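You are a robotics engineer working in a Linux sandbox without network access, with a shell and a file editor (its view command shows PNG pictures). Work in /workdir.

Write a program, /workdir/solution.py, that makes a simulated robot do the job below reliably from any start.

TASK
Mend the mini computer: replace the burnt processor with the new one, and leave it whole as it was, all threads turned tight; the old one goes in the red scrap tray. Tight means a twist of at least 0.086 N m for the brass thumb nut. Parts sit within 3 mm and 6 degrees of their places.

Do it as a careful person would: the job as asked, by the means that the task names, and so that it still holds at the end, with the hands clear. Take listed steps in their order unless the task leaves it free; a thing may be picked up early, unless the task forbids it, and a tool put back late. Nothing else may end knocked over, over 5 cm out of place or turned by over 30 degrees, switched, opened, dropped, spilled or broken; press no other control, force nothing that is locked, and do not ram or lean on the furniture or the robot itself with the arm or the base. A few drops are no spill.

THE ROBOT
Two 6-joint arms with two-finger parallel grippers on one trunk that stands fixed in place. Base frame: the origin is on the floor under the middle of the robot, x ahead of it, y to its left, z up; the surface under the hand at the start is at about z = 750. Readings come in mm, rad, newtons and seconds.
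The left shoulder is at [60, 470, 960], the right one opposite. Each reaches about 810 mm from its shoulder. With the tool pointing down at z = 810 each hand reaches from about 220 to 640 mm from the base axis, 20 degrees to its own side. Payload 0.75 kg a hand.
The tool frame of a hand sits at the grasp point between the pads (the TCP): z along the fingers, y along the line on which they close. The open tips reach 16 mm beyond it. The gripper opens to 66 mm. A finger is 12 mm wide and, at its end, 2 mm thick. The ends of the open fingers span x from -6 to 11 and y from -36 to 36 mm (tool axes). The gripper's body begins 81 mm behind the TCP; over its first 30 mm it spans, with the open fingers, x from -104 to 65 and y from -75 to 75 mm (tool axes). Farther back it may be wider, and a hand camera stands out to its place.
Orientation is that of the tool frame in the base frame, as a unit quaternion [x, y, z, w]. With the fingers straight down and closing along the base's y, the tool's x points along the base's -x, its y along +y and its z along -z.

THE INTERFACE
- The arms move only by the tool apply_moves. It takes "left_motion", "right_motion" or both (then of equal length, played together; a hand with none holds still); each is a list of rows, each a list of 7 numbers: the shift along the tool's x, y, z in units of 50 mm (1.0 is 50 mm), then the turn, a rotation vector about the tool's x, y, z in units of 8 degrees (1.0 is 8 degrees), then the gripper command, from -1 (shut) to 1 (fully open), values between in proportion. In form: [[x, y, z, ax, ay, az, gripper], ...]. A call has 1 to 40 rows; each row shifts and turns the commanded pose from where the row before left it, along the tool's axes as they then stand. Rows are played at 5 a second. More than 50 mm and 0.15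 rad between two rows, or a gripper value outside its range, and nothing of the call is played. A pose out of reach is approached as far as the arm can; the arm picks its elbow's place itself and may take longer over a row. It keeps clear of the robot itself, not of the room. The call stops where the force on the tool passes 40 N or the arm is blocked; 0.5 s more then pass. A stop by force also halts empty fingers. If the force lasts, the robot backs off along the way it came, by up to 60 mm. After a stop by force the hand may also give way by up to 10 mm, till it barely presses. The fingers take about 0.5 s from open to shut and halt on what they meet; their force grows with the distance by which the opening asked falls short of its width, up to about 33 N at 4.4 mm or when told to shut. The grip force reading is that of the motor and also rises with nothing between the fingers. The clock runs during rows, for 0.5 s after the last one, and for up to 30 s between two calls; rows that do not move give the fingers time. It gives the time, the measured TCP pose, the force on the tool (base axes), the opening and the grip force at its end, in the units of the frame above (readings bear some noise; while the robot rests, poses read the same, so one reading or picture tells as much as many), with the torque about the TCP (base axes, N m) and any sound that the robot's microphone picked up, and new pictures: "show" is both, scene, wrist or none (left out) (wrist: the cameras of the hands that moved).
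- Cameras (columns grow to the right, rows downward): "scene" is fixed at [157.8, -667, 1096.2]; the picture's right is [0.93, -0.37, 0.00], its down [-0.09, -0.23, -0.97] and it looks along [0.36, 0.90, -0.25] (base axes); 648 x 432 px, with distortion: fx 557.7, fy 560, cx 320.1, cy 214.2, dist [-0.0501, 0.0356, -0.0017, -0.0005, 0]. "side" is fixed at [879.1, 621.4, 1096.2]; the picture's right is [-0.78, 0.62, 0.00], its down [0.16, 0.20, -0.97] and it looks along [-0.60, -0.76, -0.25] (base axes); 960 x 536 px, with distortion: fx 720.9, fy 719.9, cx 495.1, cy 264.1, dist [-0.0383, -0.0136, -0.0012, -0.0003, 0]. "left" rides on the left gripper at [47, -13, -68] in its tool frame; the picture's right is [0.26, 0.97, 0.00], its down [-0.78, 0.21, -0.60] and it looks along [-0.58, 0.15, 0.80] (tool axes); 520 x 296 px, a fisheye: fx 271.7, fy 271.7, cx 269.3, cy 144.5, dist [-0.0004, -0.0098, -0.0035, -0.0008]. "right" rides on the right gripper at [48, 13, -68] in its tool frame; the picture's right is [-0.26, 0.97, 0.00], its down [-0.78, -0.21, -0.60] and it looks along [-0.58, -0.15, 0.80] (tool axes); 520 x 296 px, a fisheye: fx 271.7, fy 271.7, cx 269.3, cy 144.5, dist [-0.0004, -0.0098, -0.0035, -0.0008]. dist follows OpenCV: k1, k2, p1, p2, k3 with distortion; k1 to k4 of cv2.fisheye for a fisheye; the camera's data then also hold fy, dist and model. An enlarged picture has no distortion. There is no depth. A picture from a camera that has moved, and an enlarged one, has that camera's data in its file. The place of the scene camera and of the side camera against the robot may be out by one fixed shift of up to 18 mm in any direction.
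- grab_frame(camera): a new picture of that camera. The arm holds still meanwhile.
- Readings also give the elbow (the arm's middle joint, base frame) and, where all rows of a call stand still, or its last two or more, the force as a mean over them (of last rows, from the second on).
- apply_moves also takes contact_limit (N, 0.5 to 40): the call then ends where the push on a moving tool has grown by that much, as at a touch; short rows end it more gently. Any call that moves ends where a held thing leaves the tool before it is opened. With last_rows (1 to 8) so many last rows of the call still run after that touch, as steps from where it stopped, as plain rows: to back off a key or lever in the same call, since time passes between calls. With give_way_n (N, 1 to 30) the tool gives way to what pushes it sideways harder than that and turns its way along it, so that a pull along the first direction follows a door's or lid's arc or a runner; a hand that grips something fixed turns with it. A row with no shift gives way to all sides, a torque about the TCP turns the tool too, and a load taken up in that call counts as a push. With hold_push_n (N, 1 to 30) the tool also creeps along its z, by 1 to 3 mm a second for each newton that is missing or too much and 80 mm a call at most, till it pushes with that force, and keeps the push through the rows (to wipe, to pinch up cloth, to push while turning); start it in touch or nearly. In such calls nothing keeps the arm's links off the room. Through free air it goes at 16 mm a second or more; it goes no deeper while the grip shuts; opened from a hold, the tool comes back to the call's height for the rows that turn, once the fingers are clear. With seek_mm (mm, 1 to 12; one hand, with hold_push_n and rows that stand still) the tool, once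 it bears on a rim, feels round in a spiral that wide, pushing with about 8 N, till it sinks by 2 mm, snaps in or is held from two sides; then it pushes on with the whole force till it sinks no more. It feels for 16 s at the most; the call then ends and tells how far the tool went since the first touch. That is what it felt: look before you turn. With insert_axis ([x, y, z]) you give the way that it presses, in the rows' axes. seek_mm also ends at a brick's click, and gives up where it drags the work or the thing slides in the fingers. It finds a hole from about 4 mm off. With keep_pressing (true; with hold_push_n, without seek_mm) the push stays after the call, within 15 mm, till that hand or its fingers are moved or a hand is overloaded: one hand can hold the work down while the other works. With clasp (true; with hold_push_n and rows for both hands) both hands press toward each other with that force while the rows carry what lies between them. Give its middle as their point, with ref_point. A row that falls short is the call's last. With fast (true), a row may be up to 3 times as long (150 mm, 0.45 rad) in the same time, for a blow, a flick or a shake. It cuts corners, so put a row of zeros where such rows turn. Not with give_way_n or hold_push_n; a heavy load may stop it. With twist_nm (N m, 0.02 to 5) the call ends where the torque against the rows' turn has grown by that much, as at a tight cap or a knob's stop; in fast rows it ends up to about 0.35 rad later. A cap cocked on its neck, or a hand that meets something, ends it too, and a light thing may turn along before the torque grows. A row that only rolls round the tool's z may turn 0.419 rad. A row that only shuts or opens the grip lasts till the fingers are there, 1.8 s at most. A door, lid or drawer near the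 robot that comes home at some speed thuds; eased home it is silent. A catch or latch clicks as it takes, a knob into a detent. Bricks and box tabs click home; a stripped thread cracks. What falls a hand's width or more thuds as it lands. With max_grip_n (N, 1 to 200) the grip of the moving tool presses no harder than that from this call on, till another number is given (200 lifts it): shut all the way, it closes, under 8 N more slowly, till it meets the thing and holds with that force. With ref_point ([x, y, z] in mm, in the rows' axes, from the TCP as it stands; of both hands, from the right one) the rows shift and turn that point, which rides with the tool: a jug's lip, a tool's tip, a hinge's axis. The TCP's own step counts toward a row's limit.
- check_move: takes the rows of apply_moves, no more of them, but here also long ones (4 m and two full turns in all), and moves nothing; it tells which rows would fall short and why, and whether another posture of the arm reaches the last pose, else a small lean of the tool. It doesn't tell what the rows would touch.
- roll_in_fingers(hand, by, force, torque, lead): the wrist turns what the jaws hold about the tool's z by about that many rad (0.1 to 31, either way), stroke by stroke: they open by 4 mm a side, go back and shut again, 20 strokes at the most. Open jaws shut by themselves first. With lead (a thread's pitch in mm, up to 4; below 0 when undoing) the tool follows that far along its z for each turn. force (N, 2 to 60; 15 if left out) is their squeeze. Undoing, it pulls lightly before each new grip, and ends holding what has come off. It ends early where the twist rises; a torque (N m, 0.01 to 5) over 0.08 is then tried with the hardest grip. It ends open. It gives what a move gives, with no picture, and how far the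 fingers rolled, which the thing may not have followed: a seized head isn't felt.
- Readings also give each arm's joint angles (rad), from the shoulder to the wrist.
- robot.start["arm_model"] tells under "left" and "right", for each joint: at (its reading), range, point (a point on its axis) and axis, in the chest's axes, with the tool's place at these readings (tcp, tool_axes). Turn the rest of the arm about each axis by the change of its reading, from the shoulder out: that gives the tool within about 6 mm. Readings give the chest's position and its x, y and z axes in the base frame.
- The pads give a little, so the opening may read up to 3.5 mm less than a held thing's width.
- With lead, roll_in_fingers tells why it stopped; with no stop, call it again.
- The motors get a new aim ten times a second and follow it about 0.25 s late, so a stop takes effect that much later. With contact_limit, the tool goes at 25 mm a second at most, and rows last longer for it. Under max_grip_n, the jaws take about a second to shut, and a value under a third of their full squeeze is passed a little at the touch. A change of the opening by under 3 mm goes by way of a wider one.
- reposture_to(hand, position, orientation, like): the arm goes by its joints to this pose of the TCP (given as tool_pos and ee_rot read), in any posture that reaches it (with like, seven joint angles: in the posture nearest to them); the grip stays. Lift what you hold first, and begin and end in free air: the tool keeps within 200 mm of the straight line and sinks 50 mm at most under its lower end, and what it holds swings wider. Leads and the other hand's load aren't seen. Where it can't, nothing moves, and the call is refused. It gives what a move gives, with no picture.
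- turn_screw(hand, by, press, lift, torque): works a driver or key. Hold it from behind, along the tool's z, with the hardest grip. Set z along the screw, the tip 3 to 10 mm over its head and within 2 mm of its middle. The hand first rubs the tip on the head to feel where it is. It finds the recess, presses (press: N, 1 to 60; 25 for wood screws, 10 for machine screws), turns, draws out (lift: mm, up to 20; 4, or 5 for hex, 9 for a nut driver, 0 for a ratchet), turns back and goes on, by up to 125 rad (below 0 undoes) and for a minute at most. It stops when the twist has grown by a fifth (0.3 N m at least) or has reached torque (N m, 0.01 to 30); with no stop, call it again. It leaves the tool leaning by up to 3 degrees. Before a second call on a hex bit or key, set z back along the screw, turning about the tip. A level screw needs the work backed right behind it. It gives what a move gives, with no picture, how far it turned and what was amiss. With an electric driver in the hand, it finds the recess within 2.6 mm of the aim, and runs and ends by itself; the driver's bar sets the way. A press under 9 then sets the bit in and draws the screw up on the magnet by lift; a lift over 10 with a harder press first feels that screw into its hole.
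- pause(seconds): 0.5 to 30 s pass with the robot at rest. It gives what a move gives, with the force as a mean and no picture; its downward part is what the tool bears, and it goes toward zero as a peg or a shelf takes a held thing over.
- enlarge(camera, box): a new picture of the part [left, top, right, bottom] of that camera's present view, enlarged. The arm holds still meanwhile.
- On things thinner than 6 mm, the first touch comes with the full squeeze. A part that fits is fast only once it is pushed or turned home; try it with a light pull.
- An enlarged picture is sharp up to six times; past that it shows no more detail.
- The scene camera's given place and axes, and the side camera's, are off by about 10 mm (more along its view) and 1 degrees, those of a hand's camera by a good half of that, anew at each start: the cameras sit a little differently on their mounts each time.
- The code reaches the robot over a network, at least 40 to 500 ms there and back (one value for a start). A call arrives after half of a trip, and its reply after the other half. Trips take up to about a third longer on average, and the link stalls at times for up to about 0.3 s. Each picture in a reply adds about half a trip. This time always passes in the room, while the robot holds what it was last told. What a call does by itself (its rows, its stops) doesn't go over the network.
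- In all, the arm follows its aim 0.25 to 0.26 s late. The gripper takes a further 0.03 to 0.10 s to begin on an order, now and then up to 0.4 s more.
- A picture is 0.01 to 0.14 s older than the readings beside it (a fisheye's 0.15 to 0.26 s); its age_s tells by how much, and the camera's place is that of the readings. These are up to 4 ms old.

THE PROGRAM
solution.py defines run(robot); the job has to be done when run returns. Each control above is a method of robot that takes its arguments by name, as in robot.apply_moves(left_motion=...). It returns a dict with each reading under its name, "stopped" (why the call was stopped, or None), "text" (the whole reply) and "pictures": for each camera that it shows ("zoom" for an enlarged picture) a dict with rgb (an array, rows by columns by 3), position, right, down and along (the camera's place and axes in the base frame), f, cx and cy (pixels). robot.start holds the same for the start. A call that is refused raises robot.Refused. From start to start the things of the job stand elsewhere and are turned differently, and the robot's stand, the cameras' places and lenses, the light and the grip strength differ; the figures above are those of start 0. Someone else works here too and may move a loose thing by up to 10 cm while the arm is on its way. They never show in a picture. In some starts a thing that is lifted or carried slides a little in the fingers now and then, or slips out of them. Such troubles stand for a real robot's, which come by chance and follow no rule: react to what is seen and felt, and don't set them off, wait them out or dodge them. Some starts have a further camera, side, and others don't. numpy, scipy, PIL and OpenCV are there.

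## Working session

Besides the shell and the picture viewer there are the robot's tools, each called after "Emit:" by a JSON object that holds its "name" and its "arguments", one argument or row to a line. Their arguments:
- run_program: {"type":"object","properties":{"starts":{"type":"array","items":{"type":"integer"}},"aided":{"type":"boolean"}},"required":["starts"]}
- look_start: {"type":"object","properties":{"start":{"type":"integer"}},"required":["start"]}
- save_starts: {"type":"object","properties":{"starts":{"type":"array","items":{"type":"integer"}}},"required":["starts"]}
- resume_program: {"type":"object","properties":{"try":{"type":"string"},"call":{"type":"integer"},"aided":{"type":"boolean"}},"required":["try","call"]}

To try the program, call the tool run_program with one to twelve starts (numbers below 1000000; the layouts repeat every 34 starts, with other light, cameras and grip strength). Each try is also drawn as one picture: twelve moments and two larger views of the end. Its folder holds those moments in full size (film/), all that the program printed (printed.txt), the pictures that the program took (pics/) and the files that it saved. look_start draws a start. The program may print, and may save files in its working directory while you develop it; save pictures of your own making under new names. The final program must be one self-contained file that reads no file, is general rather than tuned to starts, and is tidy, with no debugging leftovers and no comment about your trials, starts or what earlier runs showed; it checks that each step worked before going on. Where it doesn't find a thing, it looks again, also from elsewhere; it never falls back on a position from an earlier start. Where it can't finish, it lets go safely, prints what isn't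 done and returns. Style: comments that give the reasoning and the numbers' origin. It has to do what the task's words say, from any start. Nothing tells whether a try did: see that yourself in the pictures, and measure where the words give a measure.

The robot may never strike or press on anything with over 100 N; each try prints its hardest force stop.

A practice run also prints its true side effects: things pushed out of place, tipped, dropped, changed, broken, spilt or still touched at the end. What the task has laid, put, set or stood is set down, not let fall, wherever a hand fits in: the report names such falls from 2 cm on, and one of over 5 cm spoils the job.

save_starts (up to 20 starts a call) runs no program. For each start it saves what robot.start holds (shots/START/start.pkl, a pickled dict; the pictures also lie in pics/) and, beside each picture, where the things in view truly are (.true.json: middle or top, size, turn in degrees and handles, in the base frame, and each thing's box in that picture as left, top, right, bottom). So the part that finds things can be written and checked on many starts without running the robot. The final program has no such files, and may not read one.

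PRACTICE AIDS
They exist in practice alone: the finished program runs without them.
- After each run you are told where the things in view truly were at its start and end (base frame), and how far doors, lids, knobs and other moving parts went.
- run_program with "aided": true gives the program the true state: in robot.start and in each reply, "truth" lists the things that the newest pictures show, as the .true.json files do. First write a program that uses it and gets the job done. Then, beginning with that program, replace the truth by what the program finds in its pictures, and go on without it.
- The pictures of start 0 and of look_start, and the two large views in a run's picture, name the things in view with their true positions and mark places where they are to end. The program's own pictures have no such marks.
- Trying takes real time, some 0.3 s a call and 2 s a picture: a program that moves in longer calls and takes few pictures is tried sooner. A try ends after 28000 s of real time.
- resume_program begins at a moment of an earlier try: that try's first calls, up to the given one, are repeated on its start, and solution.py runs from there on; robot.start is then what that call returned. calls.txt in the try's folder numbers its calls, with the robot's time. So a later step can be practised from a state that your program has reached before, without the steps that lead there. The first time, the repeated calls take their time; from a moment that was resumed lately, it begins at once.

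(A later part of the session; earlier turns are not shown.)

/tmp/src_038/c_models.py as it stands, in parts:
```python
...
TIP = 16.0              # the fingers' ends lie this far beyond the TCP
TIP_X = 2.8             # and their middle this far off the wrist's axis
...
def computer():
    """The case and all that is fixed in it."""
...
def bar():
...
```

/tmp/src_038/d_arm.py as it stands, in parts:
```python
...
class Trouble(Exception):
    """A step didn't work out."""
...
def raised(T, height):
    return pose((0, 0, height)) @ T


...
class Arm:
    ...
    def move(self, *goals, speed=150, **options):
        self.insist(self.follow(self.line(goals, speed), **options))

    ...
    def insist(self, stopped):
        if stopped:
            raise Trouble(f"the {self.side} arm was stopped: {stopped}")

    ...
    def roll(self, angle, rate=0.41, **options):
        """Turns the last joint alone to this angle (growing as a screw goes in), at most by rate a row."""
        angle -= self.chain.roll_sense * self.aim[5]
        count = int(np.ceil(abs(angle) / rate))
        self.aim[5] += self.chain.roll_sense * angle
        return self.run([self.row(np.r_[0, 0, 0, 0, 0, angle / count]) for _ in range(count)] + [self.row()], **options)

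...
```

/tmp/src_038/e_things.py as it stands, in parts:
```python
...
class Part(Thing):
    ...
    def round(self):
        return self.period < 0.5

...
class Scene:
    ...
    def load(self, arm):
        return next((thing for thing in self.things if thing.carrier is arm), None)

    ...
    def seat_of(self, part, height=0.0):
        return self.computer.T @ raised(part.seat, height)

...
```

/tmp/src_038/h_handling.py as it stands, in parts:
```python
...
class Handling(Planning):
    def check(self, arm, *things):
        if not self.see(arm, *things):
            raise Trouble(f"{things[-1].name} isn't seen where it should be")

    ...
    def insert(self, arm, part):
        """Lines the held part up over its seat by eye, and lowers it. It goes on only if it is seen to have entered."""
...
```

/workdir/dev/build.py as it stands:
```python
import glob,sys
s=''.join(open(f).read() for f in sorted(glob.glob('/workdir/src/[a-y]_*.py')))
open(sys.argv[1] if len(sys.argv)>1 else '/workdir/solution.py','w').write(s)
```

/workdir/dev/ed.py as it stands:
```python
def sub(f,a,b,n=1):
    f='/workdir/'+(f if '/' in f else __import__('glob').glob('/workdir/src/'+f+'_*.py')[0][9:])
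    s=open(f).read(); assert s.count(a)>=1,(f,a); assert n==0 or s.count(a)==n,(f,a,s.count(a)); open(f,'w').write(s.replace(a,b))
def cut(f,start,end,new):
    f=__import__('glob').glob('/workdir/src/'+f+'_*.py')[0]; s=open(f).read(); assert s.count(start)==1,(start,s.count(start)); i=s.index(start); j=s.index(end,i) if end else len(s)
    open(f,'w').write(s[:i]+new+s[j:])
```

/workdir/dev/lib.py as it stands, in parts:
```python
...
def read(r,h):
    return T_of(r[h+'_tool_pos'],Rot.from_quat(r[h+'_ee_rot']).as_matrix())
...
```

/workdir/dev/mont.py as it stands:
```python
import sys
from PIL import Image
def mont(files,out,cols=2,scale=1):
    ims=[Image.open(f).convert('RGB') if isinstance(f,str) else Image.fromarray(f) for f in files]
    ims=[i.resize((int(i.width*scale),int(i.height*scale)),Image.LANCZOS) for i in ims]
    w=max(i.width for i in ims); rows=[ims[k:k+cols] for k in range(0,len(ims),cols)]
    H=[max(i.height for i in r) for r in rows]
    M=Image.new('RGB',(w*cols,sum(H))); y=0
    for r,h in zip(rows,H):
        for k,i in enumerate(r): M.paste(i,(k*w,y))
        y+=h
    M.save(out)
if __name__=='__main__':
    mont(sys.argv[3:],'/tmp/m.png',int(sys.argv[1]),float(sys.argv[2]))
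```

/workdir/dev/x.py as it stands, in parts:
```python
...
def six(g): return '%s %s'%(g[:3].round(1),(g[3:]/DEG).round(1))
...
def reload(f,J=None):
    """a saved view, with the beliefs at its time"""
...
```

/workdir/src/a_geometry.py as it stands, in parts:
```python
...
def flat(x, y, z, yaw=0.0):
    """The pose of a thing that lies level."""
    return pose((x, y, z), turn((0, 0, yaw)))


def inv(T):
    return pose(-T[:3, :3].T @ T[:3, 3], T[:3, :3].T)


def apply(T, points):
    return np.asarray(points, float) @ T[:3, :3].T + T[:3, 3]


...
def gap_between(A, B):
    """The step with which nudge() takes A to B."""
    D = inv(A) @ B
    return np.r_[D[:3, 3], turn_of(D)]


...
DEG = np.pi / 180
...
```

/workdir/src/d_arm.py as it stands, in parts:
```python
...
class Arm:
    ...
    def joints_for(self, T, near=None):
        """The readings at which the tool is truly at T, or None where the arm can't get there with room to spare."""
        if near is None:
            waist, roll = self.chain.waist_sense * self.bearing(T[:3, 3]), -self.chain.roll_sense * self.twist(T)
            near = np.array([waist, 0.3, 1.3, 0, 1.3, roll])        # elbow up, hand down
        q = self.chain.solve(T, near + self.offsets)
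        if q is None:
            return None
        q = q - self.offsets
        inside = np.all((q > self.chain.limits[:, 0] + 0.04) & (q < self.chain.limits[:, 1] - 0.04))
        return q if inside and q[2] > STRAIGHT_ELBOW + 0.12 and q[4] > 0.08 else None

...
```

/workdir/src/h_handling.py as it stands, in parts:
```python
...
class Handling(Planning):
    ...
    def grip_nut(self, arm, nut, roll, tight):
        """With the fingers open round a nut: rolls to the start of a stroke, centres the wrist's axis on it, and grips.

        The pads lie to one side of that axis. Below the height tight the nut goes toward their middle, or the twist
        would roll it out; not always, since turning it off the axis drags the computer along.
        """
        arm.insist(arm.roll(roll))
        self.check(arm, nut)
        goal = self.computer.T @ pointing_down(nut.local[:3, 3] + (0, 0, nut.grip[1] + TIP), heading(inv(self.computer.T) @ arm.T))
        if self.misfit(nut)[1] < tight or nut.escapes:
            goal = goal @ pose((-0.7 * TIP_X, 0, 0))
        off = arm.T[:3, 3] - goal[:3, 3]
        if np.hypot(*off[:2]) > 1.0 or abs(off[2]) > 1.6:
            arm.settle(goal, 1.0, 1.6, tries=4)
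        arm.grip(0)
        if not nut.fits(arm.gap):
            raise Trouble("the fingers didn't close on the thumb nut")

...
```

```bash
cd /workdir; python dev/mont.py 3 1.0 runs/039_start325/208_v.jpg runs/039_start325/217_v.jpg runs/039_start324/157_v.jpg runs/039_start328/486_v.jpg runs/039_start328/489_v.jpg $(ls runs/039_start324/1[45]?_v.jpg | tail -2 | head -1); cat > /tmp/z.py <<'E'
import sys; sys.path.insert(0,'/workdir/dev')
from x import *
J=None
for s,ns in ((325,(198,208,217)),(324,(141,149,157)),(328,(486,489))):
    import glob
    fs=sorted(glob.glob('/workdir/runs/039_start%d/*_v.pkl'%s)); fs=[f for f in fs if ns[0]-8<=int(f[-9:-6])<=ns[-1]]
    for f in fs:
        J,v,d=reload(f,J); tr_={t['name']:t for t in d['truth'] if 'centre' in t}
        c=tr_.get('opened mini computer'); 
        T=J.computer.T
        if c: T=flat(*c['centre'][:2],J.computer.T[2,3],c['yaw']*DEG)
        fit=J.fit(v,J.computer,J.computer.T,(4,4,2),(1,1,3)); 
        if not fit.good: fit=J.fit(v,J.computer,T,(8,8,3),(1,1,6))
        fb=J.fit(v,J.bar,fit.T@J.bar.seat,1.5,(2,3,1))
        print(s,f[-9:-6],'score %.2f'%fit.score,'tips',apply(inv(fit.T)@d['tool'],(TIP_X,0,TIP)).round(1),'tcp z %.1f'%d['tool'][2,3],'pc z %.1f'%fit.T[2,3],'bar %.2f'%fb.score,six(gap_between(fit.T@J.bar.seat,fb.T)),[(t['centre'],t['tilt']) for t in d['truth'] if 'bar' in t['name'] and 'centre' in t and 'tilt' in t])
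E
python /tmp/z.py
```

```text
325 193 score 0.95 tips [-42.9   0.8  67.5] tcp z 833.6 pc z 750.0 bar 0.70 [-0.  -0.3 -0.1] [ 0.4  2.6 -0.5] [([418.0, 94.0, 801.0], 2)]
325 196 score 0.98 tips [-147.3   91.1   29.5] tcp z 795.3 pc z 749.6 bar 0.00 [0. 0. 0.] [0. 0. 0.] [([418.0, 94.0, 801.0], 2)]
325 201 score 0.98 tips [-148.6   93.1   23.5] tcp z 789.5 pc z 749.5 bar 0.00 [0. 0. 0.] [0. 0. 0.] [([418.0, 94.0, 801.0], 2)]
325 203 score 0.92 tips [44.5 -1.9 88.1] tcp z 853.5 pc z 749.3 bar 0.87 [0.  0.2 0.4] [ 0.1  0.9 -0.4] [([418.0, 94.0, 801.0], 2)]
325 205 score 0.90 tips [43.1 -1.  70.1] tcp z 835.5 pc z 749.5 bar 0.92 [-0.1  0.1  0.6] [ 0.7  1.  -0.5] [([418.0, 94.0, 801.0], 2)]
325 208 score 0.81 tips [46.1  2.9 53.6] tcp z 818.7 pc z 748.9 bar 0.83 [0.2 0.8 1.3] [ 0.3  1.5 -0.4] [([418.0, 94.0, 801.0], 2)]
325 217 score 0.83 tips [52.7 -9.2 52.5] tcp z 818.3 pc z 749.7 bar 0.69 [ 0.6  1.  -0.1] [1.6 0.8 0.1] [([438.0, 86.0, 801.0], 2)]
324 133 score 0.80 tips [ -52.3 -125.7   27.3] tcp z 794.5 pc z 749.9 bar 0.77 [ 0.2 -0.8  1.3] [0.2 1.8 0.5] [([471.0, 115.0, 801.0], 2)]
324 135 score 0.88 tips [46.  -3.6 85.1] tcp z 851.2 pc z 750.0 bar 0.89 [0.8 0.3 0.3] [ 0.1 -0.7 -0.8] [([471.0, 115.0, 801.0], 2)]
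324 138 score 0.86 tips [45.4 -1.2 66.9] tcp z 832.2 pc z 749.4 bar 0.91 [ 0.4 -0.3  1.5] [-0.5  1.1 -0. ] [([471.0, 115.0, 801.0], 2)]
324 143 score 0.85 tips [46.1  4.9 59.7] tcp z 826.0 pc z 750.5 bar 0.89 [ 0.1 -0.4  0.3] [2.1 1.9 0.4] [([471.0, 115.0, 801.0], 2)]
324 150 score 0.84 tips [44.9  5.3 62.6] tcp z 827.9 pc z 749.5 bar 0.92 [ 0.2 -0.4 -0.6] [ 2.  -0.3  0. ] [([469.0, 113.0, 800.0], 0)]
324 157 score 0.83 tips [ 22.2 -18.6  51.3] tcp z 817.4 pc z 750.2 bar 0.70 [-0.4  1.  -1.4] [ 0.5 -0.1 -0.2] [([486.0, 84.0, 800.0], 0)]
328 482 score 0.90 tips [44.6 -0.2 70.8] tcp z 836.8 pc z 750.2 bar 0.85 [0.8 0.1 1.6] [-0.1 -2.6  0.1] [([414.0, 117.0, 802.0], 3)]
328 484 score 0.91 tips [44.4 -0.6 63.3] tcp z 828.6 pc z 749.6 bar 0.87 [0.  0.1 1.5] [ 0.4 -2.5 -0. ] [([414.0, 117.0, 802.0], 3)]
328 486 score 0.91 tips [44.8 -0.7 59.9] tcp z 826.2 pc z 750.5 bar 0.88 [-0.   0.2  1.5] [ 0.4 -2.5 -0. ] [([414.0, 117.0, 802.0], 3)]
328 489 score 0.86 tips [27.6 22.6 51. ] tcp z 817.7 pc z 750.4 bar 0.65 [ 1.4 -0.5  2.3] [ 1.5 -4.   0.6] [([413.0, 107.0, 801.0], 3)]
```

View /tmp/m.png

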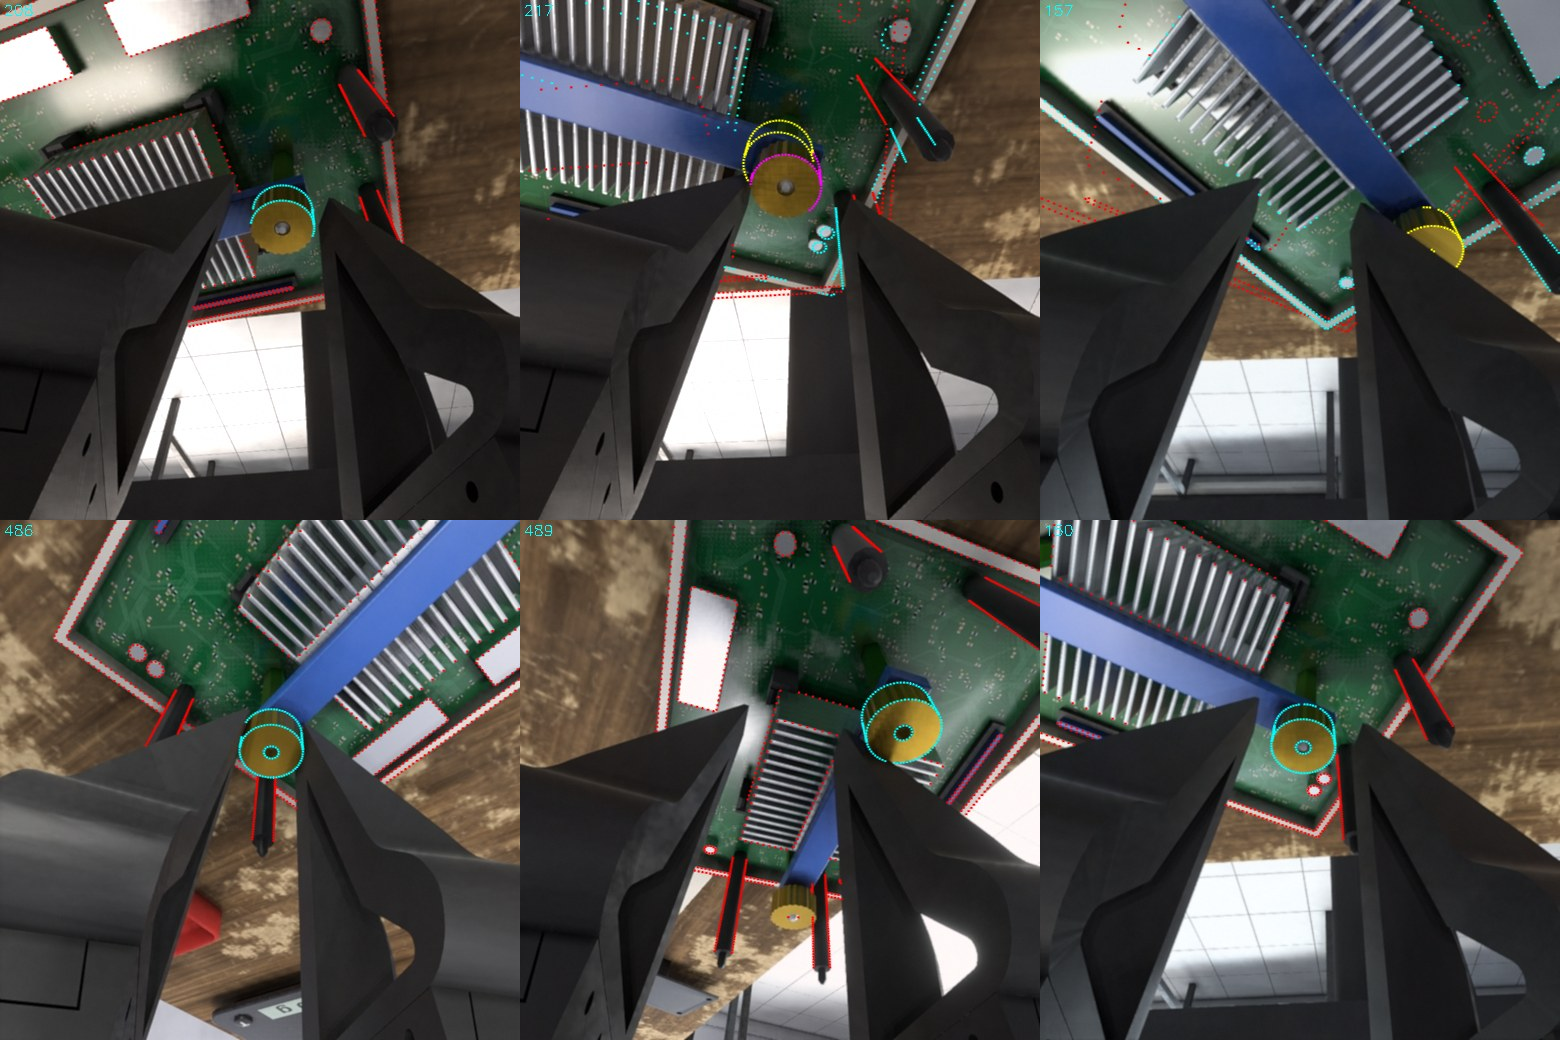

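```bash
cd /workdir; export OMP_NUM_THREADS=1 OPENBLAS_NUM_THREADS=1; cat > /tmp/e.py <<'E'
import sys; sys.path.insert(0,'/workdir/dev')
from ed import *
sub('h','''        arm.insist(arm.roll(roll))
        self.check(arm, nut)
''','''        # The fingertips sweep over the bar, and friction lets the hand sink by up to 5 mm: they keep 8 mm above it.
        rise = self.seat_of(nut, TIP + 7.5)[2, 3] - arm.T[2, 3]
        if rise > 1:
            arm.move(raised(arm.T, rise), speed=50, touching=True)
        arm.insist(arm.roll(roll))
        self.check(arm, nut)
''')
sub('d','''            if q is None:
                raise Trouble(f"the {self.side} arm can't reach {T[:3, 3].round()}")
''','''            if q is None:
                if place < len(goals) and np.linalg.norm(T[:3, 3] - poses[0][:3, 3]) < 10:
                    continue        # friction may have left the arm within the room that is to be spared
                raise Trouble(f"the {self.side} arm can't reach {T[:3, 3].round()}")
''')
E
python /tmp/e.py; python - <<'E'
import numpy as np
ends=np.r_[0,np.cumsum(np.array([1.3,2.7])+1e-6)]
for e in (ends,ends[:2]):
    print(repr(np.interp(np.linspace(0, e[-1], int(e[-1]) + 2)[1:], e, np.arange(len(e)))))
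E
cat > /tmp/rz.py <<'E'
# how far does the hand sink between the grip and the next picture after the return roll?
import glob,re,pickle,numpy as np,sys
sys.path.insert(0,'/workdir/dev')
from v import *
out=[]
for R in sorted(glob.glob('/workdir/runs/%s_start*'%sys.argv[1])):
    L=open(R+'/log.txt').read()
    for g in re.finditer(r'(\d+) roll (\S+) \{\} -> \S+ \[(.*), (.*), (.*)\] gap (2\S+)\n(?:.*TRUE.*\n)* *(\d+) fit computer \S+ .* at \[\s*\S+\s+\S+\s+(\S+)\s*\]',L):
        d=pickle.load(open('%s/%03d_v.pkl'%(R,int(g.group(7))),'rb')); out.append((d['tool'][2,3]-16-float(g.group(8).rstrip(']')),abs(float(g.group(5)))))
out=np.array(out); print(len(out),np.percentile(out[:,0],[0,.5,1,2,5,10,25,50,75]).round(1),'torque>0.25:',(out[:,1]>.25).sum())
E
python /tmp/rz.py 039
```

```text
array([0.61538445, 1.111111  , 1.40740733, 1.70370367, 2.        ])
array([0.5, 1. ])
477 [51.  51.9 52.4 53.1 53.7 54.5 57.  59.3 61.6] torque>0.25: 3
```

```bash
cd /workdir; cp /tmp/driver.py solution.py; cat solution.py; python -c "import solution"
```

```text
import sys; sys.path.insert(0,'/workdir/dev')
from x import *
def run(robot): drive(robot)
```

Emit:
{"name": "run_program", "arguments": {
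  "starts": [332,333,334,335,336,337,338,339,340,341,355,359],
  "aided": true
}}

```text
start 332: the program ran to its end; ended at 976 s after 640 calls; force stops 0; side effects: none; picture: runs/040_start332/film.png
truly, at the start (base frame, mm): opened mini computer middle [399.0, 137.0, 787.0], turned -132.0 degrees; new processor middle [360.0, 342.0, 764.0], turned -79.0 degrees; finned heat sink middle [399.0, 137.0, 786.0], turned -132.0 degrees; blue clamp bar middle [399.0, 137.0, 800.0], turned -132.0 degrees; fan bracket middle [399.0, 137.0, 814.0], turned -132.0 degrees; red scrap tray top [415.0, -110.0, 754.0], turned -90.0 degrees; chip rest middle [360.0, 342.0, 756.0], turned -79.0 degrees; red scrap tray middle [415.0, -110.0, 761.0], turned -90.0 degrees; microfibre cloth middle [613.0, 188.0, 753.0]; kitchen scale tare button middle [584.0, -140.0, 769.0], slid to -0.0 (shut 0.0, open 2.0); laptop bottom cover middle [610.0, 493.0, 752.0], turned -95.0 degrees
truly, at the end (base frame, mm): opened mini computer middle [398.0, 141.0, 787.0], turned -126.0 degrees; new processor middle [398.0, 141.0, 773.0], turned -126.0 degrees; finned heat sink middle [397.0, 141.0, 786.0], turned -126.0 degrees; blue clamp bar middle [397.0, 141.0, 800.0], turned -126.0 degrees; fan bracket middle [398.0, 141.0, 814.0], turned -125.0 degrees; burnt processor middle [412.0, -106.0, 756.0], turned -45.0 degrees; red scrap tray top [412.0, -106.0, 754.0], turned -90.0 degrees; chip rest middle [360.0, 342.0, 756.0], turned -79.0 degrees; laptop bottom cover middle [610.0, 493.0, 752.0], turned -95.0 degrees; red scrap tray middle [412.0, -106.0, 761.0], turned -90.0 degrees
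truly, parts that move: kitchen scale tare button slides from 0 (shut) to 2 (open) mm: -0 at the start, -0 to -0 on the way, -0 at the end; tools drawer slides from 0 (shut) to 380 (open) mm: 0 at the start, 0 to 0 on the way, 0 at the end; cables drawer slides from 0 (shut) to 380 (open) mm: 0 at the start, 0 to 0 on the way, 0 at the end; drives drawer slides from 0 (shut) to 380 (open) mm: 0 at the start, 0 to 0 on the way, 0 at the end; fume fan switch slides from 0 (shut) to 12 (open) mm: 0 at the start, 0 to 0 on the way, 0 at the end
done
sim 975.6 pics 167 real 1092 cpu 69 MB 231

start 333: the program ran to its end; ended at 914 s after 640 calls; force stops 0; side effects: none; picture: runs/040_start333/film.png
truly, at the start (base frame, mm): opened mini computer middle [430.0, 134.0, 787.0], turned -85.0 degrees; new processor middle [437.0, 284.0, 764.0], turned -94.0 degrees; finned heat sink middle [430.0, 134.0, 786.0], turned -85.0 degrees; blue clamp bar middle [430.0, 134.0, 800.0], turned -85.0 degrees; fan bracket middle [430.0, 134.0, 814.0], turned -85.0 degrees; red scrap tray top [415.0, -110.0, 754.0], turned -90.0 degrees; red scrap tray middle [415.0, -110.0, 761.0], turned -90.0 degrees; chip rest middle [437.0, 284.0, 756.0], turned -94.0 degrees; kitchen scale tare button middle [584.0, -140.0, 769.0], slid to -0.0 (shut 0.0, open 2.0); kitchen scale middle [670.0, -85.0, 759.0], turned -90.0 degrees; laptop bottom cover middle [610.0, 493.0, 752.0], turned -95.0 degrees; microfibre cloth middle [613.0, 188.0, 753.0]
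truly, at the end (base frame, mm): opened mini computer middle [428.0, 137.0, 787.0], turned -87.0 degrees; new processor middle [428.0, 138.0, 773.0], turned -87.0 degrees; finned heat sink middle [428.0, 137.0, 786.0], turned -88.0 degrees; blue clamp bar middle [428.0, 138.0, 800.0], turned -88.0 degrees; brass thumb nut middle [426.0, 183.0, 809.0], turned -47.0 degrees; fan bracket middle [428.0, 137.0, 814.0], turned -87.0 degrees; burnt processor middle [418.0, -105.0, 756.0], turned -44.0 degrees; red scrap tray top [415.0, -110.0, 754.0], turned -90.0 degrees; chip rest middle [437.0, 284.0, 756.0], turned -94.0 degrees; laptop bottom cover middle [610.0, 493.0, 752.0], turned -95.0 degrees; red scrap tray middle [415.0, -110.0, 761.0], turned -90.0 degrees; kitchen scale tare button middle [584.0, -140.0, 769.0], slid to -0.0 (shut 0.0, open 2.0)
truly, parts that move: kitchen scale tare button slides from 0 (shut) to 2 (open) mm: -0 at the start, -0 to -0 on the way, -0 at the end; fume fan switch slides from 0 (shut) to 12 (open) mm: 0 at the start, 0 to 0 on the way, 0 at the end; fume fan rotor turns from 0 (shut) to 360 (open) degrees: -0 at the start, -0 to -0 on the way, -0 at the end
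done
sim 914.4 pics 159 real 1028 cpu 66 MB 202

start 334: the program ran to its end; ended at 1200 s after 694 calls; force stops 0; side effects: none; picture: runs/040_start334/film.png
truly, at the start (base frame, mm): opened mini computer middle [450.0, 44.0, 787.0], turned -100.0 degrees; new processor middle [415.0, 252.0, 764.0], turned -90.0 degrees; finned heat sink middle [450.0, 44.0, 786.0], turned -100.0 degrees; blue clamp bar middle [450.0, 44.0, 800.0], turned -100.0 degrees; fan bracket middle [450.0, 44.0, 814.0], turned -100.0 degrees; red scrap tray top [465.0, -160.0, 754.0], turned -90.0 degrees; red scrap tray middle [465.0, -160.0, 761.0], turned -90.0 degrees; chip rest middle [415.0, 252.0, 756.0], turned -90.0 degrees; kitchen scale tare button middle [634.0, -190.0, 769.0], slid to -0.0 (shut 0.0, open 2.0)
truly, at the end (base frame, mm): opened mini computer middle [452.0, 47.0, 787.0], turned -101.0 degrees; new processor middle [452.0, 47.0, 773.0], turned -101.0 degrees; finned heat sink middle [452.0, 47.0, 786.0], turned -102.0 degrees; blue clamp bar middle [452.0, 47.0, 800.0], turned -102.0 degrees; fan bracket middle [452.0, 47.0, 814.0], turned -101.0 degrees; burnt processor middle [468.0, -159.0, 756.0], turned -53.0 degrees; red scrap tray top [470.0, -162.0, 754.0], turned -90.0 degrees; chip rest middle [415.0, 252.0, 756.0], turned -90.0 degrees; red scrap tray middle [470.0, -162.0, 761.0], turned -90.0 degrees; laptop bottom cover middle [660.0, 443.0, 752.0], turned -95.0 degrees
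truly, parts that move: kitchen scale tare button slides from 0 (shut) to 2 (open) mm: -0 at the start, -0 to -0 on the way, -0 at the end; cables drawer slides from 0 (shut) to 380 (open) mm: 0 at the start, 0 to 0 on the way, 0 at the end; drives drawer slides from 0 (shut) to 380 (open) mm: 0 at the start, 0 to 0 on the way, 0 at the end; fume fan switch slides from 0 (shut) to 12 (open) mm: 0 at the start, 0 to 0 on the way, 0 at the end
done
sim 1200.1 pics 176 real 1251 cpu 76 MB 239

start 335: the program ran to its end; ended at 1094 s after 742 calls; force stops 2, the hardest at 40 N; side effects: none; picture: runs/040_start335/film.png
truly, at the start (base frame, mm): opened mini computer middle [416.0, 131.0, 787.0], turned -84.0 degrees; new processor middle [313.0, 366.0, 764.0], turned -79.0 degrees; finned heat sink middle [416.0, 131.0, 786.0], turned -84.0 degrees; blue clamp bar middle [416.0, 131.0, 800.0], turned -84.0 degrees; brass thumb nut middle [420.0, 85.0, 809.0], turned -84.0 degrees; fan bracket middle [416.0, 131.0, 814.0], turned -84.0 degrees; red scrap tray top [415.0, -60.0, 754.0], turned -90.0 degrees; red scrap tray middle [415.0, -60.0, 761.0], turned -90.0 degrees; chip rest middle [313.0, 366.0, 756.0], turned -79.0 degrees; kitchen scale tare button middle [584.0, -90.0, 769.0], slid to -0.0 (shut 0.0, open 2.0); microfibre cloth middle [613.0, 238.0, 753.0]; kitchen scale middle [670.0, -35.0, 759.0], turned -90.0 degrees; laptop bottom cover middle [610.0, 543.0, 752.0], turned -95.0 degrees
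truly, at the end (base frame, mm): opened mini computer middle [414.0, 133.0, 787.0], turned -85.0 degrees; new processor middle [413.0, 133.0, 773.0], turned -85.0 degrees; finned heat sink middle [414.0, 133.0, 786.0], turned -85.0 degrees; blue clamp bar middle [413.0, 133.0, 800.0], turned -85.0 degrees; brass thumb nut middle [418.0, 87.0, 809.0], turned -71.0 degrees; fan bracket middle [414.0, 133.0, 814.0], turned -85.0 degrees; burnt processor middle [419.0, -60.0, 756.0], turned 139.0 degrees; red scrap tray top [419.0, -62.0, 754.0], turned -90.0 degrees; chip rest middle [313.0, 366.0, 756.0], turned -79.0 degrees; laptop bottom cover middle [610.0, 543.0, 752.0], turned -95.0 degrees; microfibre cloth middle [613.0, 238.0, 753.0]
truly, parts that move: kitchen scale tare button slides from 0 (shut) to 2 (open) mm: -0 at the start, -0 to -0 on the way, -0 at the end; cables drawer slides from 0 (shut) to 380 (open) mm: 0 at the start, 0 to 0 on the way, 0 at the end; fume fan switch slides from 0 (shut) to 12 (open) mm: 0 at the start, 0 to 0 on the way, 0 at the end; tools drawer slides from 0 (shut) to 380 (open) mm: 0 at the start, 0 to 0 on the way, 0 at the end
done
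sim 1094.1 pics 186 real 1217 cpu 89 MB 318

start 336: the program ran to its end; ended at 1037 s after 689 calls; force stops 0; side effects: none; picture: runs/040_start336/film.png
truly, at the start (base frame, mm): opened mini computer middle [468.0, 41.0, 787.0], turned -72.0 degrees; new processor middle [434.0, 248.0, 764.0], turned -119.0 degrees; finned heat sink middle [468.0, 41.0, 786.0], turned -72.0 degrees; blue clamp bar middle [468.0, 41.0, 800.0], turned -72.0 degrees; fan bracket middle [468.0, 41.0, 814.0], turned -72.0 degrees; red scrap tray top [515.0, -160.0, 754.0], turned -90.0 degrees; chip rest middle [434.0, 248.0, 756.0], turned -119.0 degrees; red scrap tray middle [515.0, -160.0, 761.0], turned -90.0 degrees
truly, at the end (base frame, mm): opened mini computer middle [465.0, 46.0, 787.0], turned -73.0 degrees; new processor middle [465.0, 46.0, 773.0], turned -73.0 degrees; finned heat sink middle [465.0, 46.0, 786.0], turned -74.0 degrees; blue clamp bar middle [465.0, 46.0, 800.0], turned -74.0 degrees; fan bracket middle [465.0, 46.0, 814.0], turned -73.0 degrees; burnt processor middle [516.0, -158.0, 756.0], turned 124.0 degrees; red scrap tray top [516.0, -160.0, 754.0], turned -90.0 degrees; chip rest middle [434.0, 248.0, 756.0], turned -119.0 degrees; red scrap tray middle [516.0, -160.0, 761.0], turned -90.0 degrees
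truly, parts that move: tools drawer slides from 0 (shut) to 380 (open) mm: 0 at the start, 0 to 0 on the way, 0 at the end; kitchen scale tare button slides from 0 (shut) to 2 (open) mm: -0 at the start, -0 to -0 on the way, -0 at the end; cables drawer slides from 0 (shut) to 380 (open) mm: 0 at the start, 0 to 0 on the way, 0 at the end; drives drawer slides from 0 (shut) to 380 (open) mm: 0 at the start, 0 to 0 on the way, 0 at the end
done
sim 1037.0 pics 179 real 1176 cpu 91 MB 369

start 337: the program ran to its end; ended at 1037 s after 628 calls; force stops 2, the hardest at 40 N; side effects: none; picture: runs/040_start337/film.png
truly, at the start (base frame, mm): opened mini computer middle [410.0, 211.0, 787.0], turned -91.0 degrees; new processor middle [569.0, 204.0, 764.0], turned -106.0 degrees; finned heat sink middle [410.0, 211.0, 786.0], turned -91.0 degrees; blue clamp bar middle [410.0, 211.0, 800.0], turned -91.0 degrees; fan bracket middle [410.0, 211.0, 814.0], turned -91.0 degrees; red scrap tray top [433.0, 13.0, 754.0], turned 40.0 degrees; red scrap tray middle [433.0, 13.0, 761.0], turned 40.0 degrees; chip rest middle [569.0, 204.0, 756.0], turned -106.0 degrees; kitchen scale tare button middle [684.0, -140.0, 769.0], slid to -0.0 (shut 0.0, open 2.0)
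truly, at the end (base frame, mm): opened mini computer middle [402.0, 211.0, 787.0], turned -86.0 degrees; new processor middle [402.0, 211.0, 773.0], turned -86.0 degrees; finned heat sink middle [402.0, 211.0, 786.0], turned -87.0 degrees; blue clamp bar middle [402.0, 211.0, 800.0], turned -86.0 degrees; fan bracket middle [402.0, 211.0, 814.0], turned -86.0 degrees; burnt processor middle [437.0, 13.0, 756.0], turned -52.0 degrees; red scrap tray top [437.0, 16.0, 754.0], turned 40.0 degrees; chip rest middle [569.0, 204.0, 756.0], turned -106.0 degrees
truly, parts that move: kitchen scale tare button slides from 0 (shut) to 2 (open) mm: -0 at the start, -0 to -0 on the way, -0 at the end; fume fan switch slides from 0 (shut) to 12 (open) mm: 0 at the start, 0 to 0 on the way, 0 at the end; fume fan rotor turns from 0 (shut) to 360 (open) degrees: -0 at the start, -0 to -0 on the way, -0 at the end
done
sim 1036.9 pics 160 real 1128 cpu 61 MB 233

start 338: the program ran to its end; ended at 1068 s after 679 calls; force stops 0; side effects: none; picture: runs/040_start338/film.png
truly, at the start (base frame, mm): opened mini computer middle [361.0, 10.0, 787.0], turned -125.0 degrees; new processor middle [381.0, 189.0, 764.0], turned -107.0 degrees; finned heat sink middle [361.0, 10.0, 786.0], turned -125.0 degrees; blue clamp bar middle [361.0, 10.0, 800.0], turned -125.0 degrees; fan bracket middle [361.0, 10.0, 814.0], turned -125.0 degrees; red scrap tray top [415.0, -210.0, 754.0], turned -90.0 degrees; red scrap tray middle [415.0, -210.0, 761.0], turned -90.0 degrees; chip rest middle [381.0, 189.0, 756.0], turned -107.0 degrees; kitchen scale tare button middle [584.0, -240.0, 769.0], slid to -0.0 (shut 0.0, open 2.0); microfibre cloth middle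 [613.0, 88.0, 753.0]
truly, at the end (base frame, mm): opened mini computer middle [357.0, 15.0, 787.0], turned -130.0 degrees; new processor middle [357.0, 15.0, 773.0], turned -130.0 degrees; finned heat sink middle [357.0, 15.0, 786.0], turned -130.0 degrees; blue clamp bar middle [357.0, 15.0, 800.0], turned -130.0 degrees; fan bracket middle [357.0, 15.0, 814.0], turned -130.0 degrees; burnt processor middle [415.0, -208.0, 756.0], turned -55.0 degrees; red scrap tray top [415.0, -210.0, 754.0], turned -90.0 degrees; red scrap tray middle [415.0, -210.0, 761.0], turned -90.0 degrees; chip rest middle [381.0, 189.0, 756.0], turned -107.0 degrees; laptop bottom cover middle [610.0, 393.0, 752.0], turned -95.0 degrees; kitchen scale tare button middle [584.0, -240.0, 769.0], slid to -0.0 (shut 0.0, open 2.0)
truly, parts that move: kitchen scale tare button slides from 0 (shut) to 2 (open) mm: -0 at the start, -0 to -0 on the way, -0 at the end; fume fan rotor turns from 0 (shut) to 360 (open) degrees: -0 at the start, -0 to -0 on the way, -0 at the end
done
sim 1067.6 pics 167 real 1157 cpu 73 MB 246

start 339: the program ran to its end; ended at 1116 s after 732 calls; force stops 0; side effects: none; picture: runs/040_start339/film.png
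truly, at the start (base frame, mm): opened mini computer middle [383.0, 125.0, 787.0], turned -66.0 degrees; new processor middle [319.0, 329.0, 764.0], turned -93.0 degrees; finned heat sink middle [383.0, 125.0, 786.0], turned -66.0 degrees; blue clamp bar middle [383.0, 125.0, 800.0], turned -66.0 degrees; brass thumb nut middle [364.0, 167.0, 809.0], turned -66.0 degrees; fan bracket middle [383.0, 125.0, 814.0], turned -66.0 degrees; red scrap tray top [415.0, -60.0, 754.0], turned -90.0 degrees; red scrap tray middle [415.0, -60.0, 761.0], turned -90.0 degrees; chip rest middle [319.0, 329.0, 756.0], turned -93.0 degrees; microfibre cloth middle [613.0, 238.0, 753.0]; laptop bottom cover middle [610.0, 543.0, 752.0], turned -95.0 degrees; kitchen scale tare button middle [584.0, -90.0, 769.0], slid to -0.0 (shut 0.0, open 2.0)
truly, at the end (base frame, mm): opened mini computer middle [383.0, 125.0, 787.0], turned -66.0 degrees; new processor middle [383.0, 125.0, 773.0], turned -66.0 degrees; finned heat sink middle [383.0, 125.0, 786.0], turned -66.0 degrees; blue clamp bar middle [382.0, 126.0, 800.0], turned -66.0 degrees; brass thumb nut middle [364.0, 167.0, 809.0], turned -117.0 degrees; fan bracket middle [383.0, 125.0, 814.0], turned -66.0 degrees; burnt processor middle [412.0, -56.0, 756.0], turned -42.0 degrees; red scrap tray top [412.0, -55.0, 754.0], turned -90.0 degrees; chip rest middle [319.0, 329.0, 756.0], turned -93.0 degrees; laptop bottom cover middle [610.0, 543.0, 752.0], turned -95.0 degrees; microfibre cloth middle [613.0, 238.0, 753.0]
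truly, parts that move: kitchen scale tare button slides from 0 (shut) to 2 (open) mm: -0 at the start, -0 to -0 on the way, -0 at the end; tools drawer slides from 0 (shut) to 380 (open) mm: 0 at the start, 0 to 0 on the way, 0 at the end; cables drawer slides from 0 (shut) to 380 (open) mm: 0 at the start, 0 to 0 on the way, 0 at the end; drives drawer slides from 0 (shut) to 380 (open) mm: 0 at the start, 0 to 0 on the way, 0 at the end; fume fan switch slides from 0 (shut) to 12 (open) mm: 0 at the start, 0 to 0 on the way, 0 at the end
done
sim 1116.2 pics 178 real 1216 cpu 90 MB 355

start 340: the program ran to its end; ended at 1022 s after 667 calls; force stops 1, the hardest at 40 N; side effects: none; picture: runs/040_start340/film.png
truly, at the start (base frame, mm): opened mini computer middle [471.0, 51.0, 787.0], turned -78.0 degrees; new processor middle [424.0, 281.0, 764.0], turned -105.0 degrees; finned heat sink middle [471.0, 51.0, 786.0], turned -78.0 degrees; blue clamp bar middle [471.0, 51.0, 800.0], turned -78.0 degrees; fan bracket middle [471.0, 51.0, 814.0], turned -78.0 degrees; red scrap tray top [515.0, -160.0, 754.0], turned -90.0 degrees; chip rest middle [424.0, 281.0, 756.0], turned -105.0 degrees; red scrap tray middle [515.0, -160.0, 761.0], turned -90.0 degrees; microfibre cloth middle [713.0, 138.0, 753.0]; kitchen scale tare button middle [684.0, -190.0, 769.0], slid to -0.0 (shut 0.0, open 2.0)
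truly, at the end (base frame, mm): opened mini computer middle [469.0, 56.0, 787.0], turned -76.0 degrees; new processor middle [469.0, 55.0, 773.0], turned -76.0 degrees; finned heat sink middle [469.0, 56.0, 786.0], turned -76.0 degrees; blue clamp bar middle [469.0, 56.0, 800.0], turned -76.0 degrees; fan bracket middle [469.0, 56.0, 814.0], turned -76.0 degrees; burnt processor middle [519.0, -161.0, 756.0], turned -56.0 degrees; red scrap tray top [519.0, -164.0, 754.0], turned -90.0 degrees; chip rest middle [424.0, 281.0, 756.0], turned -105.0 degrees; red scrap tray middle [519.0, -164.0, 761.0], turned -90.0 degrees
truly, parts that move: kitchen scale tare button slides from 0 (shut) to 2 (open) mm: -0 at the start, -0 to -0 on the way, -0 at the end; drives drawer slides from 0 (shut) to 380 (open) mm: 0 at the start, 0 to 0 on the way, 0 at the end; cables drawer slides from 0 (shut) to 380 (open) mm: 0 at the start, 0 to 0 on the way, 0 at the end
done
sim 1022.0 pics 168 real 1130 cpu 70 MB 237

start 341: the program ran to its end; ended at 1406 s after 734 calls; force stops 0; side effects: none; picture: runs/040_start341/film.png
truly, at the start (base frame, mm): opened mini computer middle [419.0, -42.0, 787.0], turned -133.0 degrees; new processor middle [385.0, 161.0, 764.0], turned -116.0 degrees; finned heat sink middle [419.0, -42.0, 786.0], turned -133.0 degrees; blue clamp bar middle [419.0, -42.0, 800.0], turned -133.0 degrees; brass thumb nut middle [450.0, -8.0, 809.0], turned -133.0 degrees; brass thumb nut middle [388.0, -76.0, 809.0], turned -133.0 degrees; fan bracket middle [419.0, -42.0, 814.0], turned -133.0 degrees; red scrap tray top [465.0, -260.0, 754.0], turned -90.0 degrees; red scrap tray middle [465.0, -260.0, 761.0], turned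 -90.0 degrees; chip rest middle [385.0, 161.0, 756.0], turned -116.0 degrees; kitchen scale tare button middle [634.0, -290.0, 769.0], slid to -0.0 (shut 0.0, open 2.0); kitchen scale middle [720.0, -235.0, 759.0], turned -90.0 degrees; microfibre cloth middle [663.0, 38.0, 753.0]
truly, at the end (base frame, mm): opened mini computer middle [418.0, -44.0, 787.0], turned -133.0 degrees; new processor middle [417.0, -44.0, 773.0], turned -133.0 degrees; finned heat sink middle [418.0, -43.0, 786.0], turned -133.0 degrees; blue clamp bar middle [418.0, -43.0, 800.0], turned -133.0 degrees; brass thumb nut middle [449.0, -10.0, 809.0], turned -89.0 degrees; brass thumb nut middle [387.0, -78.0, 809.0], turned -84.0 degrees; fan bracket middle [418.0, -44.0, 814.0], turned -132.0 degrees; burnt processor middle [466.0, -256.0, 756.0], turned 27.0 degrees; red scrap tray top [464.0, -257.0, 754.0], turned -90.0 degrees; red scrap tray middle [464.0, -257.0, 761.0], turned -90.0 degrees; chip rest middle [379.0, 156.0, 756.0], turned -116.0 degrees; kitchen scale tare button middle [634.0, -290.0, 769.0], slid to -0.0 (shut 0.0, open 2.0); laptop bottom cover middle [660.0, 343.0, 752.0], turned -95.0 degrees
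truly, parts that move: kitchen scale tare button slides from 0 (shut) to 2 (open) mm: -0 at the start, -0 to -0 on the way, -0 at the end; drives drawer slides from 0 (shut) to 380 (open) mm: 0 at the start, 0 to 0 on the way, 0 at the end; cables drawer slides from 0 (shut) to 380 (open) mm: 0 at the start, 0 to 0 on the way, 0 at the end
done
sim 1405.8 pics 182 real 1364 cpu 72 MB 252

start 355: the program ran to its end; ended at 1150 s after 807 calls; force stops 0; side effects: none; picture: runs/040_start355/film.png
truly, at the start (base frame, mm): opened mini computer middle [475.0, -61.0, 787.0], turned -96.0 degrees; new processor middle [414.0, 175.0, 764.0], turned -121.0 degrees; finned heat sink middle [475.0, -61.0, 786.0], turned -96.0 degrees; blue clamp bar middle [475.0, -61.0, 800.0], turned -96.0 degrees; brass thumb nut middle [480.0, -15.0, 809.0], turned -96.0 degrees; fan bracket middle [475.0, -61.0, 814.0], turned -96.0 degrees; red scrap tray top [515.0, -260.0, 754.0], turned -90.0 degrees; chip rest middle [414.0, 175.0, 756.0], turned -121.0 degrees; red scrap tray middle [515.0, -260.0, 761.0], turned -90.0 degrees
truly, at the end (base frame, mm): opened mini computer middle [480.0, -60.0, 787.0], turned -94.0 degrees; new processor middle [480.0, -61.0, 773.0], turned -94.0 degrees; finned heat sink middle [480.0, -60.0, 786.0], turned -94.0 degrees; blue clamp bar middle [480.0, -60.0, 800.0], turned -94.0 degrees; brass thumb nut middle [484.0, -14.0, 809.0], turned -107.0 degrees; fan bracket middle [480.0, -60.0, 814.0], turned -94.0 degrees; burnt processor middle [517.0, -255.0, 756.0], turned -65.0 degrees; red scrap tray top [514.0, -254.0, 754.0], turned -90.0 degrees; red scrap tray middle [514.0, -254.0, 761.0],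 turned -90.0 degrees; chip rest middle [412.0, 177.0, 756.0], turned -121.0 degrees
truly, parts that move: kitchen scale tare button slides from 0 (shut) to 2 (open) mm: -0 at the start, -0 to -0 on the way, -0 at the end; orange screwdriver's swivel cap turns from 0 (shut) to 360 (open) degrees: 0 at the start, 0 to 0 on the way, 0 at the end
done
sim 1150.0 pics 202 real 1284 cpu 91 MB 314

start 359: the program ran to its end; ended at 1250 s after 735 calls; force stops 0; side effects: none; picture: runs/040_start359/film.png
truly, at the start (base frame, mm): opened mini computer middle [505.0, -80.0, 787.0], turned -58.0 degrees; new processor middle [492.0, 168.0, 764.0], turned -55.0 degrees; finned heat sink middle [505.0, -80.0, 786.0], turned -58.0 degrees; blue clamp bar middle [505.0, -80.0, 800.0], turned -58.0 degrees; brass thumb nut middle [530.0, -119.0, 809.0], turned -58.0 degrees; fan bracket middle [505.0, -80.0, 814.0], turned -58.0 degrees; red scrap tray top [515.0, -260.0, 754.0], turned -90.0 degrees; red scrap tray middle [515.0, -260.0, 761.0], turned -90.0 degrees; chip rest middle [492.0, 168.0, 756.0], turned -55.0 degrees; kitchen scale tare button middle [684.0, -290.0, 769.0], slid to -0.0 (shut 0.0, open 2.0)
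truly, at the end (base frame, mm): opened mini computer middle [501.0, -78.0, 787.0], turned -59.0 degrees; new processor middle [501.0, -78.0, 773.0], turned -59.0 degrees; finned heat sink middle [501.0, -78.0, 786.0], turned -60.0 degrees; blue clamp bar middle [501.0, -78.0, 800.0], turned -60.0 degrees; brass thumb nut middle [525.0, -118.0, 809.0], turned -5.0 degrees; fan bracket middle [501.0, -78.0, 814.0], turned -59.0 degrees; burnt processor middle [515.0, -256.0, 756.0], turned -66.0 degrees; red scrap tray top [513.0, -256.0, 754.0], turned -90.0 degrees; red scrap tray middle [513.0, -256.0, 761.0], turned -90.0 degrees; chip rest middle [491.0, 164.0, 756.0], turned -55.0 degrees; kitchen scale tare button middle [684.0, -290.0, 769.0], slid to -0.0 (shut 0.0, open 2.0)
truly, parts that move: kitchen scale tare button slides from 0 (shut) to 2 (open) mm: -0 at the start, -0 to -0 on the way, -0 at the end; tools drawer slides from 0 (shut) to 380 (open) mm: 0 at the start, 0 to 0 on the way, 0 at the end; cables drawer slides from 0 (shut) to 380 (open) mm: 0 at the start, 0 to 0 on the way, 0 at the end; orange screwdriver's swivel cap turns from 0 (shut) to 360 (open) degrees: 0 at the start, 0 to 0 on the way, 0 at the end; red screwdriver's swivel cap turns from 0 (shut) to 360 (open) degrees: -0 at the start, -0 to -0 on the way, -0 at the end; drives drawer slides from 0 (shut) to 380 (open) mm: 0 at the start, 0 to 0 on the way, 0 at the end
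done
sim 1250.1 pics 181 real 1308 cpu 81 MB 252
```

```bash
cd /workdir; export OMP_NUM_THREADS=1 OPENBLAS_NUM_THREADS=1; python dev/build.py; python /tmp/rz.py 040; grep "PRINT" runs/040_start*/log.txt | cut -c9-190; grep -h "passed its limit" runs/040_start*/log.txt | grep "##" | cut -c1-130; grep -c "passed its limit" runs/040_start*/log.txt | grep -v ":0"
```

```text
447 [54.  55.2 55.9 56.5 58.1 59.6 61.1 62.9 64.4] torque>0.25: 0
_start334/log.txt: PRINT Setback: the fingers didn't close on the clamp bar.
_start335/log.txt: PRINT Setback: the left arm was stopped: stopped in row 1 (left hand): the held thing left the tool; the commanded pose is now the measured one.
_start335/log.txt: PRINT Setback: a thumb nut isn't seen where it should be.
_start335/log.txt: PRINT Setback: the left arm was stopped: stopped in row 6 (left hand): the force on the tool passed its limit at 40 N (the readings are from after the stop); the c
_start335/log.txt: PRINT Setback: the left arm was stopped: stopped in row 6 (left hand): the force on the tool passed its limit at 40 N (the readings are from after the stop); the c
_start336/log.txt: PRINT Setback: the fan bracket isn't seen where it should be.
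_start337/log.txt: PRINT Setback: the fingers didn't close on the case's wall.
_start337/log.txt: PRINT Setback: the fingers didn't close on the case's wall.
_start339/log.txt: PRINT Setback: the thumb nut has rolled out of the fingers.
_start339/log.txt: PRINT Setback: the burnt processor isn't seen where it should be.
_start355/log.txt: PRINT Setback: a thumb nut isn't seen where it should be.
  ## 671 apply_moves {} ['stopped in row 6 (left hand): the force on the tool passed its limit at 40 N (the readings are from afte
  ## 685 apply_moves {} ['stopped in row 6 (left hand): the force on the tool passed its limit at 40 N (the readings are from afte
  ## 573 apply_moves {} ['stopped in row 1 (left hand): the force on the tool passed its limit at 40 N (the readings are from afte
  ## 587 apply_moves {} ['stopped in row 1 (left hand): the force on the tool passed its limit at 40 N (the readings are from afte
   ## 621 apply_moves {} ['stopped in row 1 (left hand): the force on the tool passed its limit at 40 N (the readings are from aft
runs/040_start335/log.txt:6
runs/040_start337/log.txt:2
runs/040_start340/log.txt:1
```

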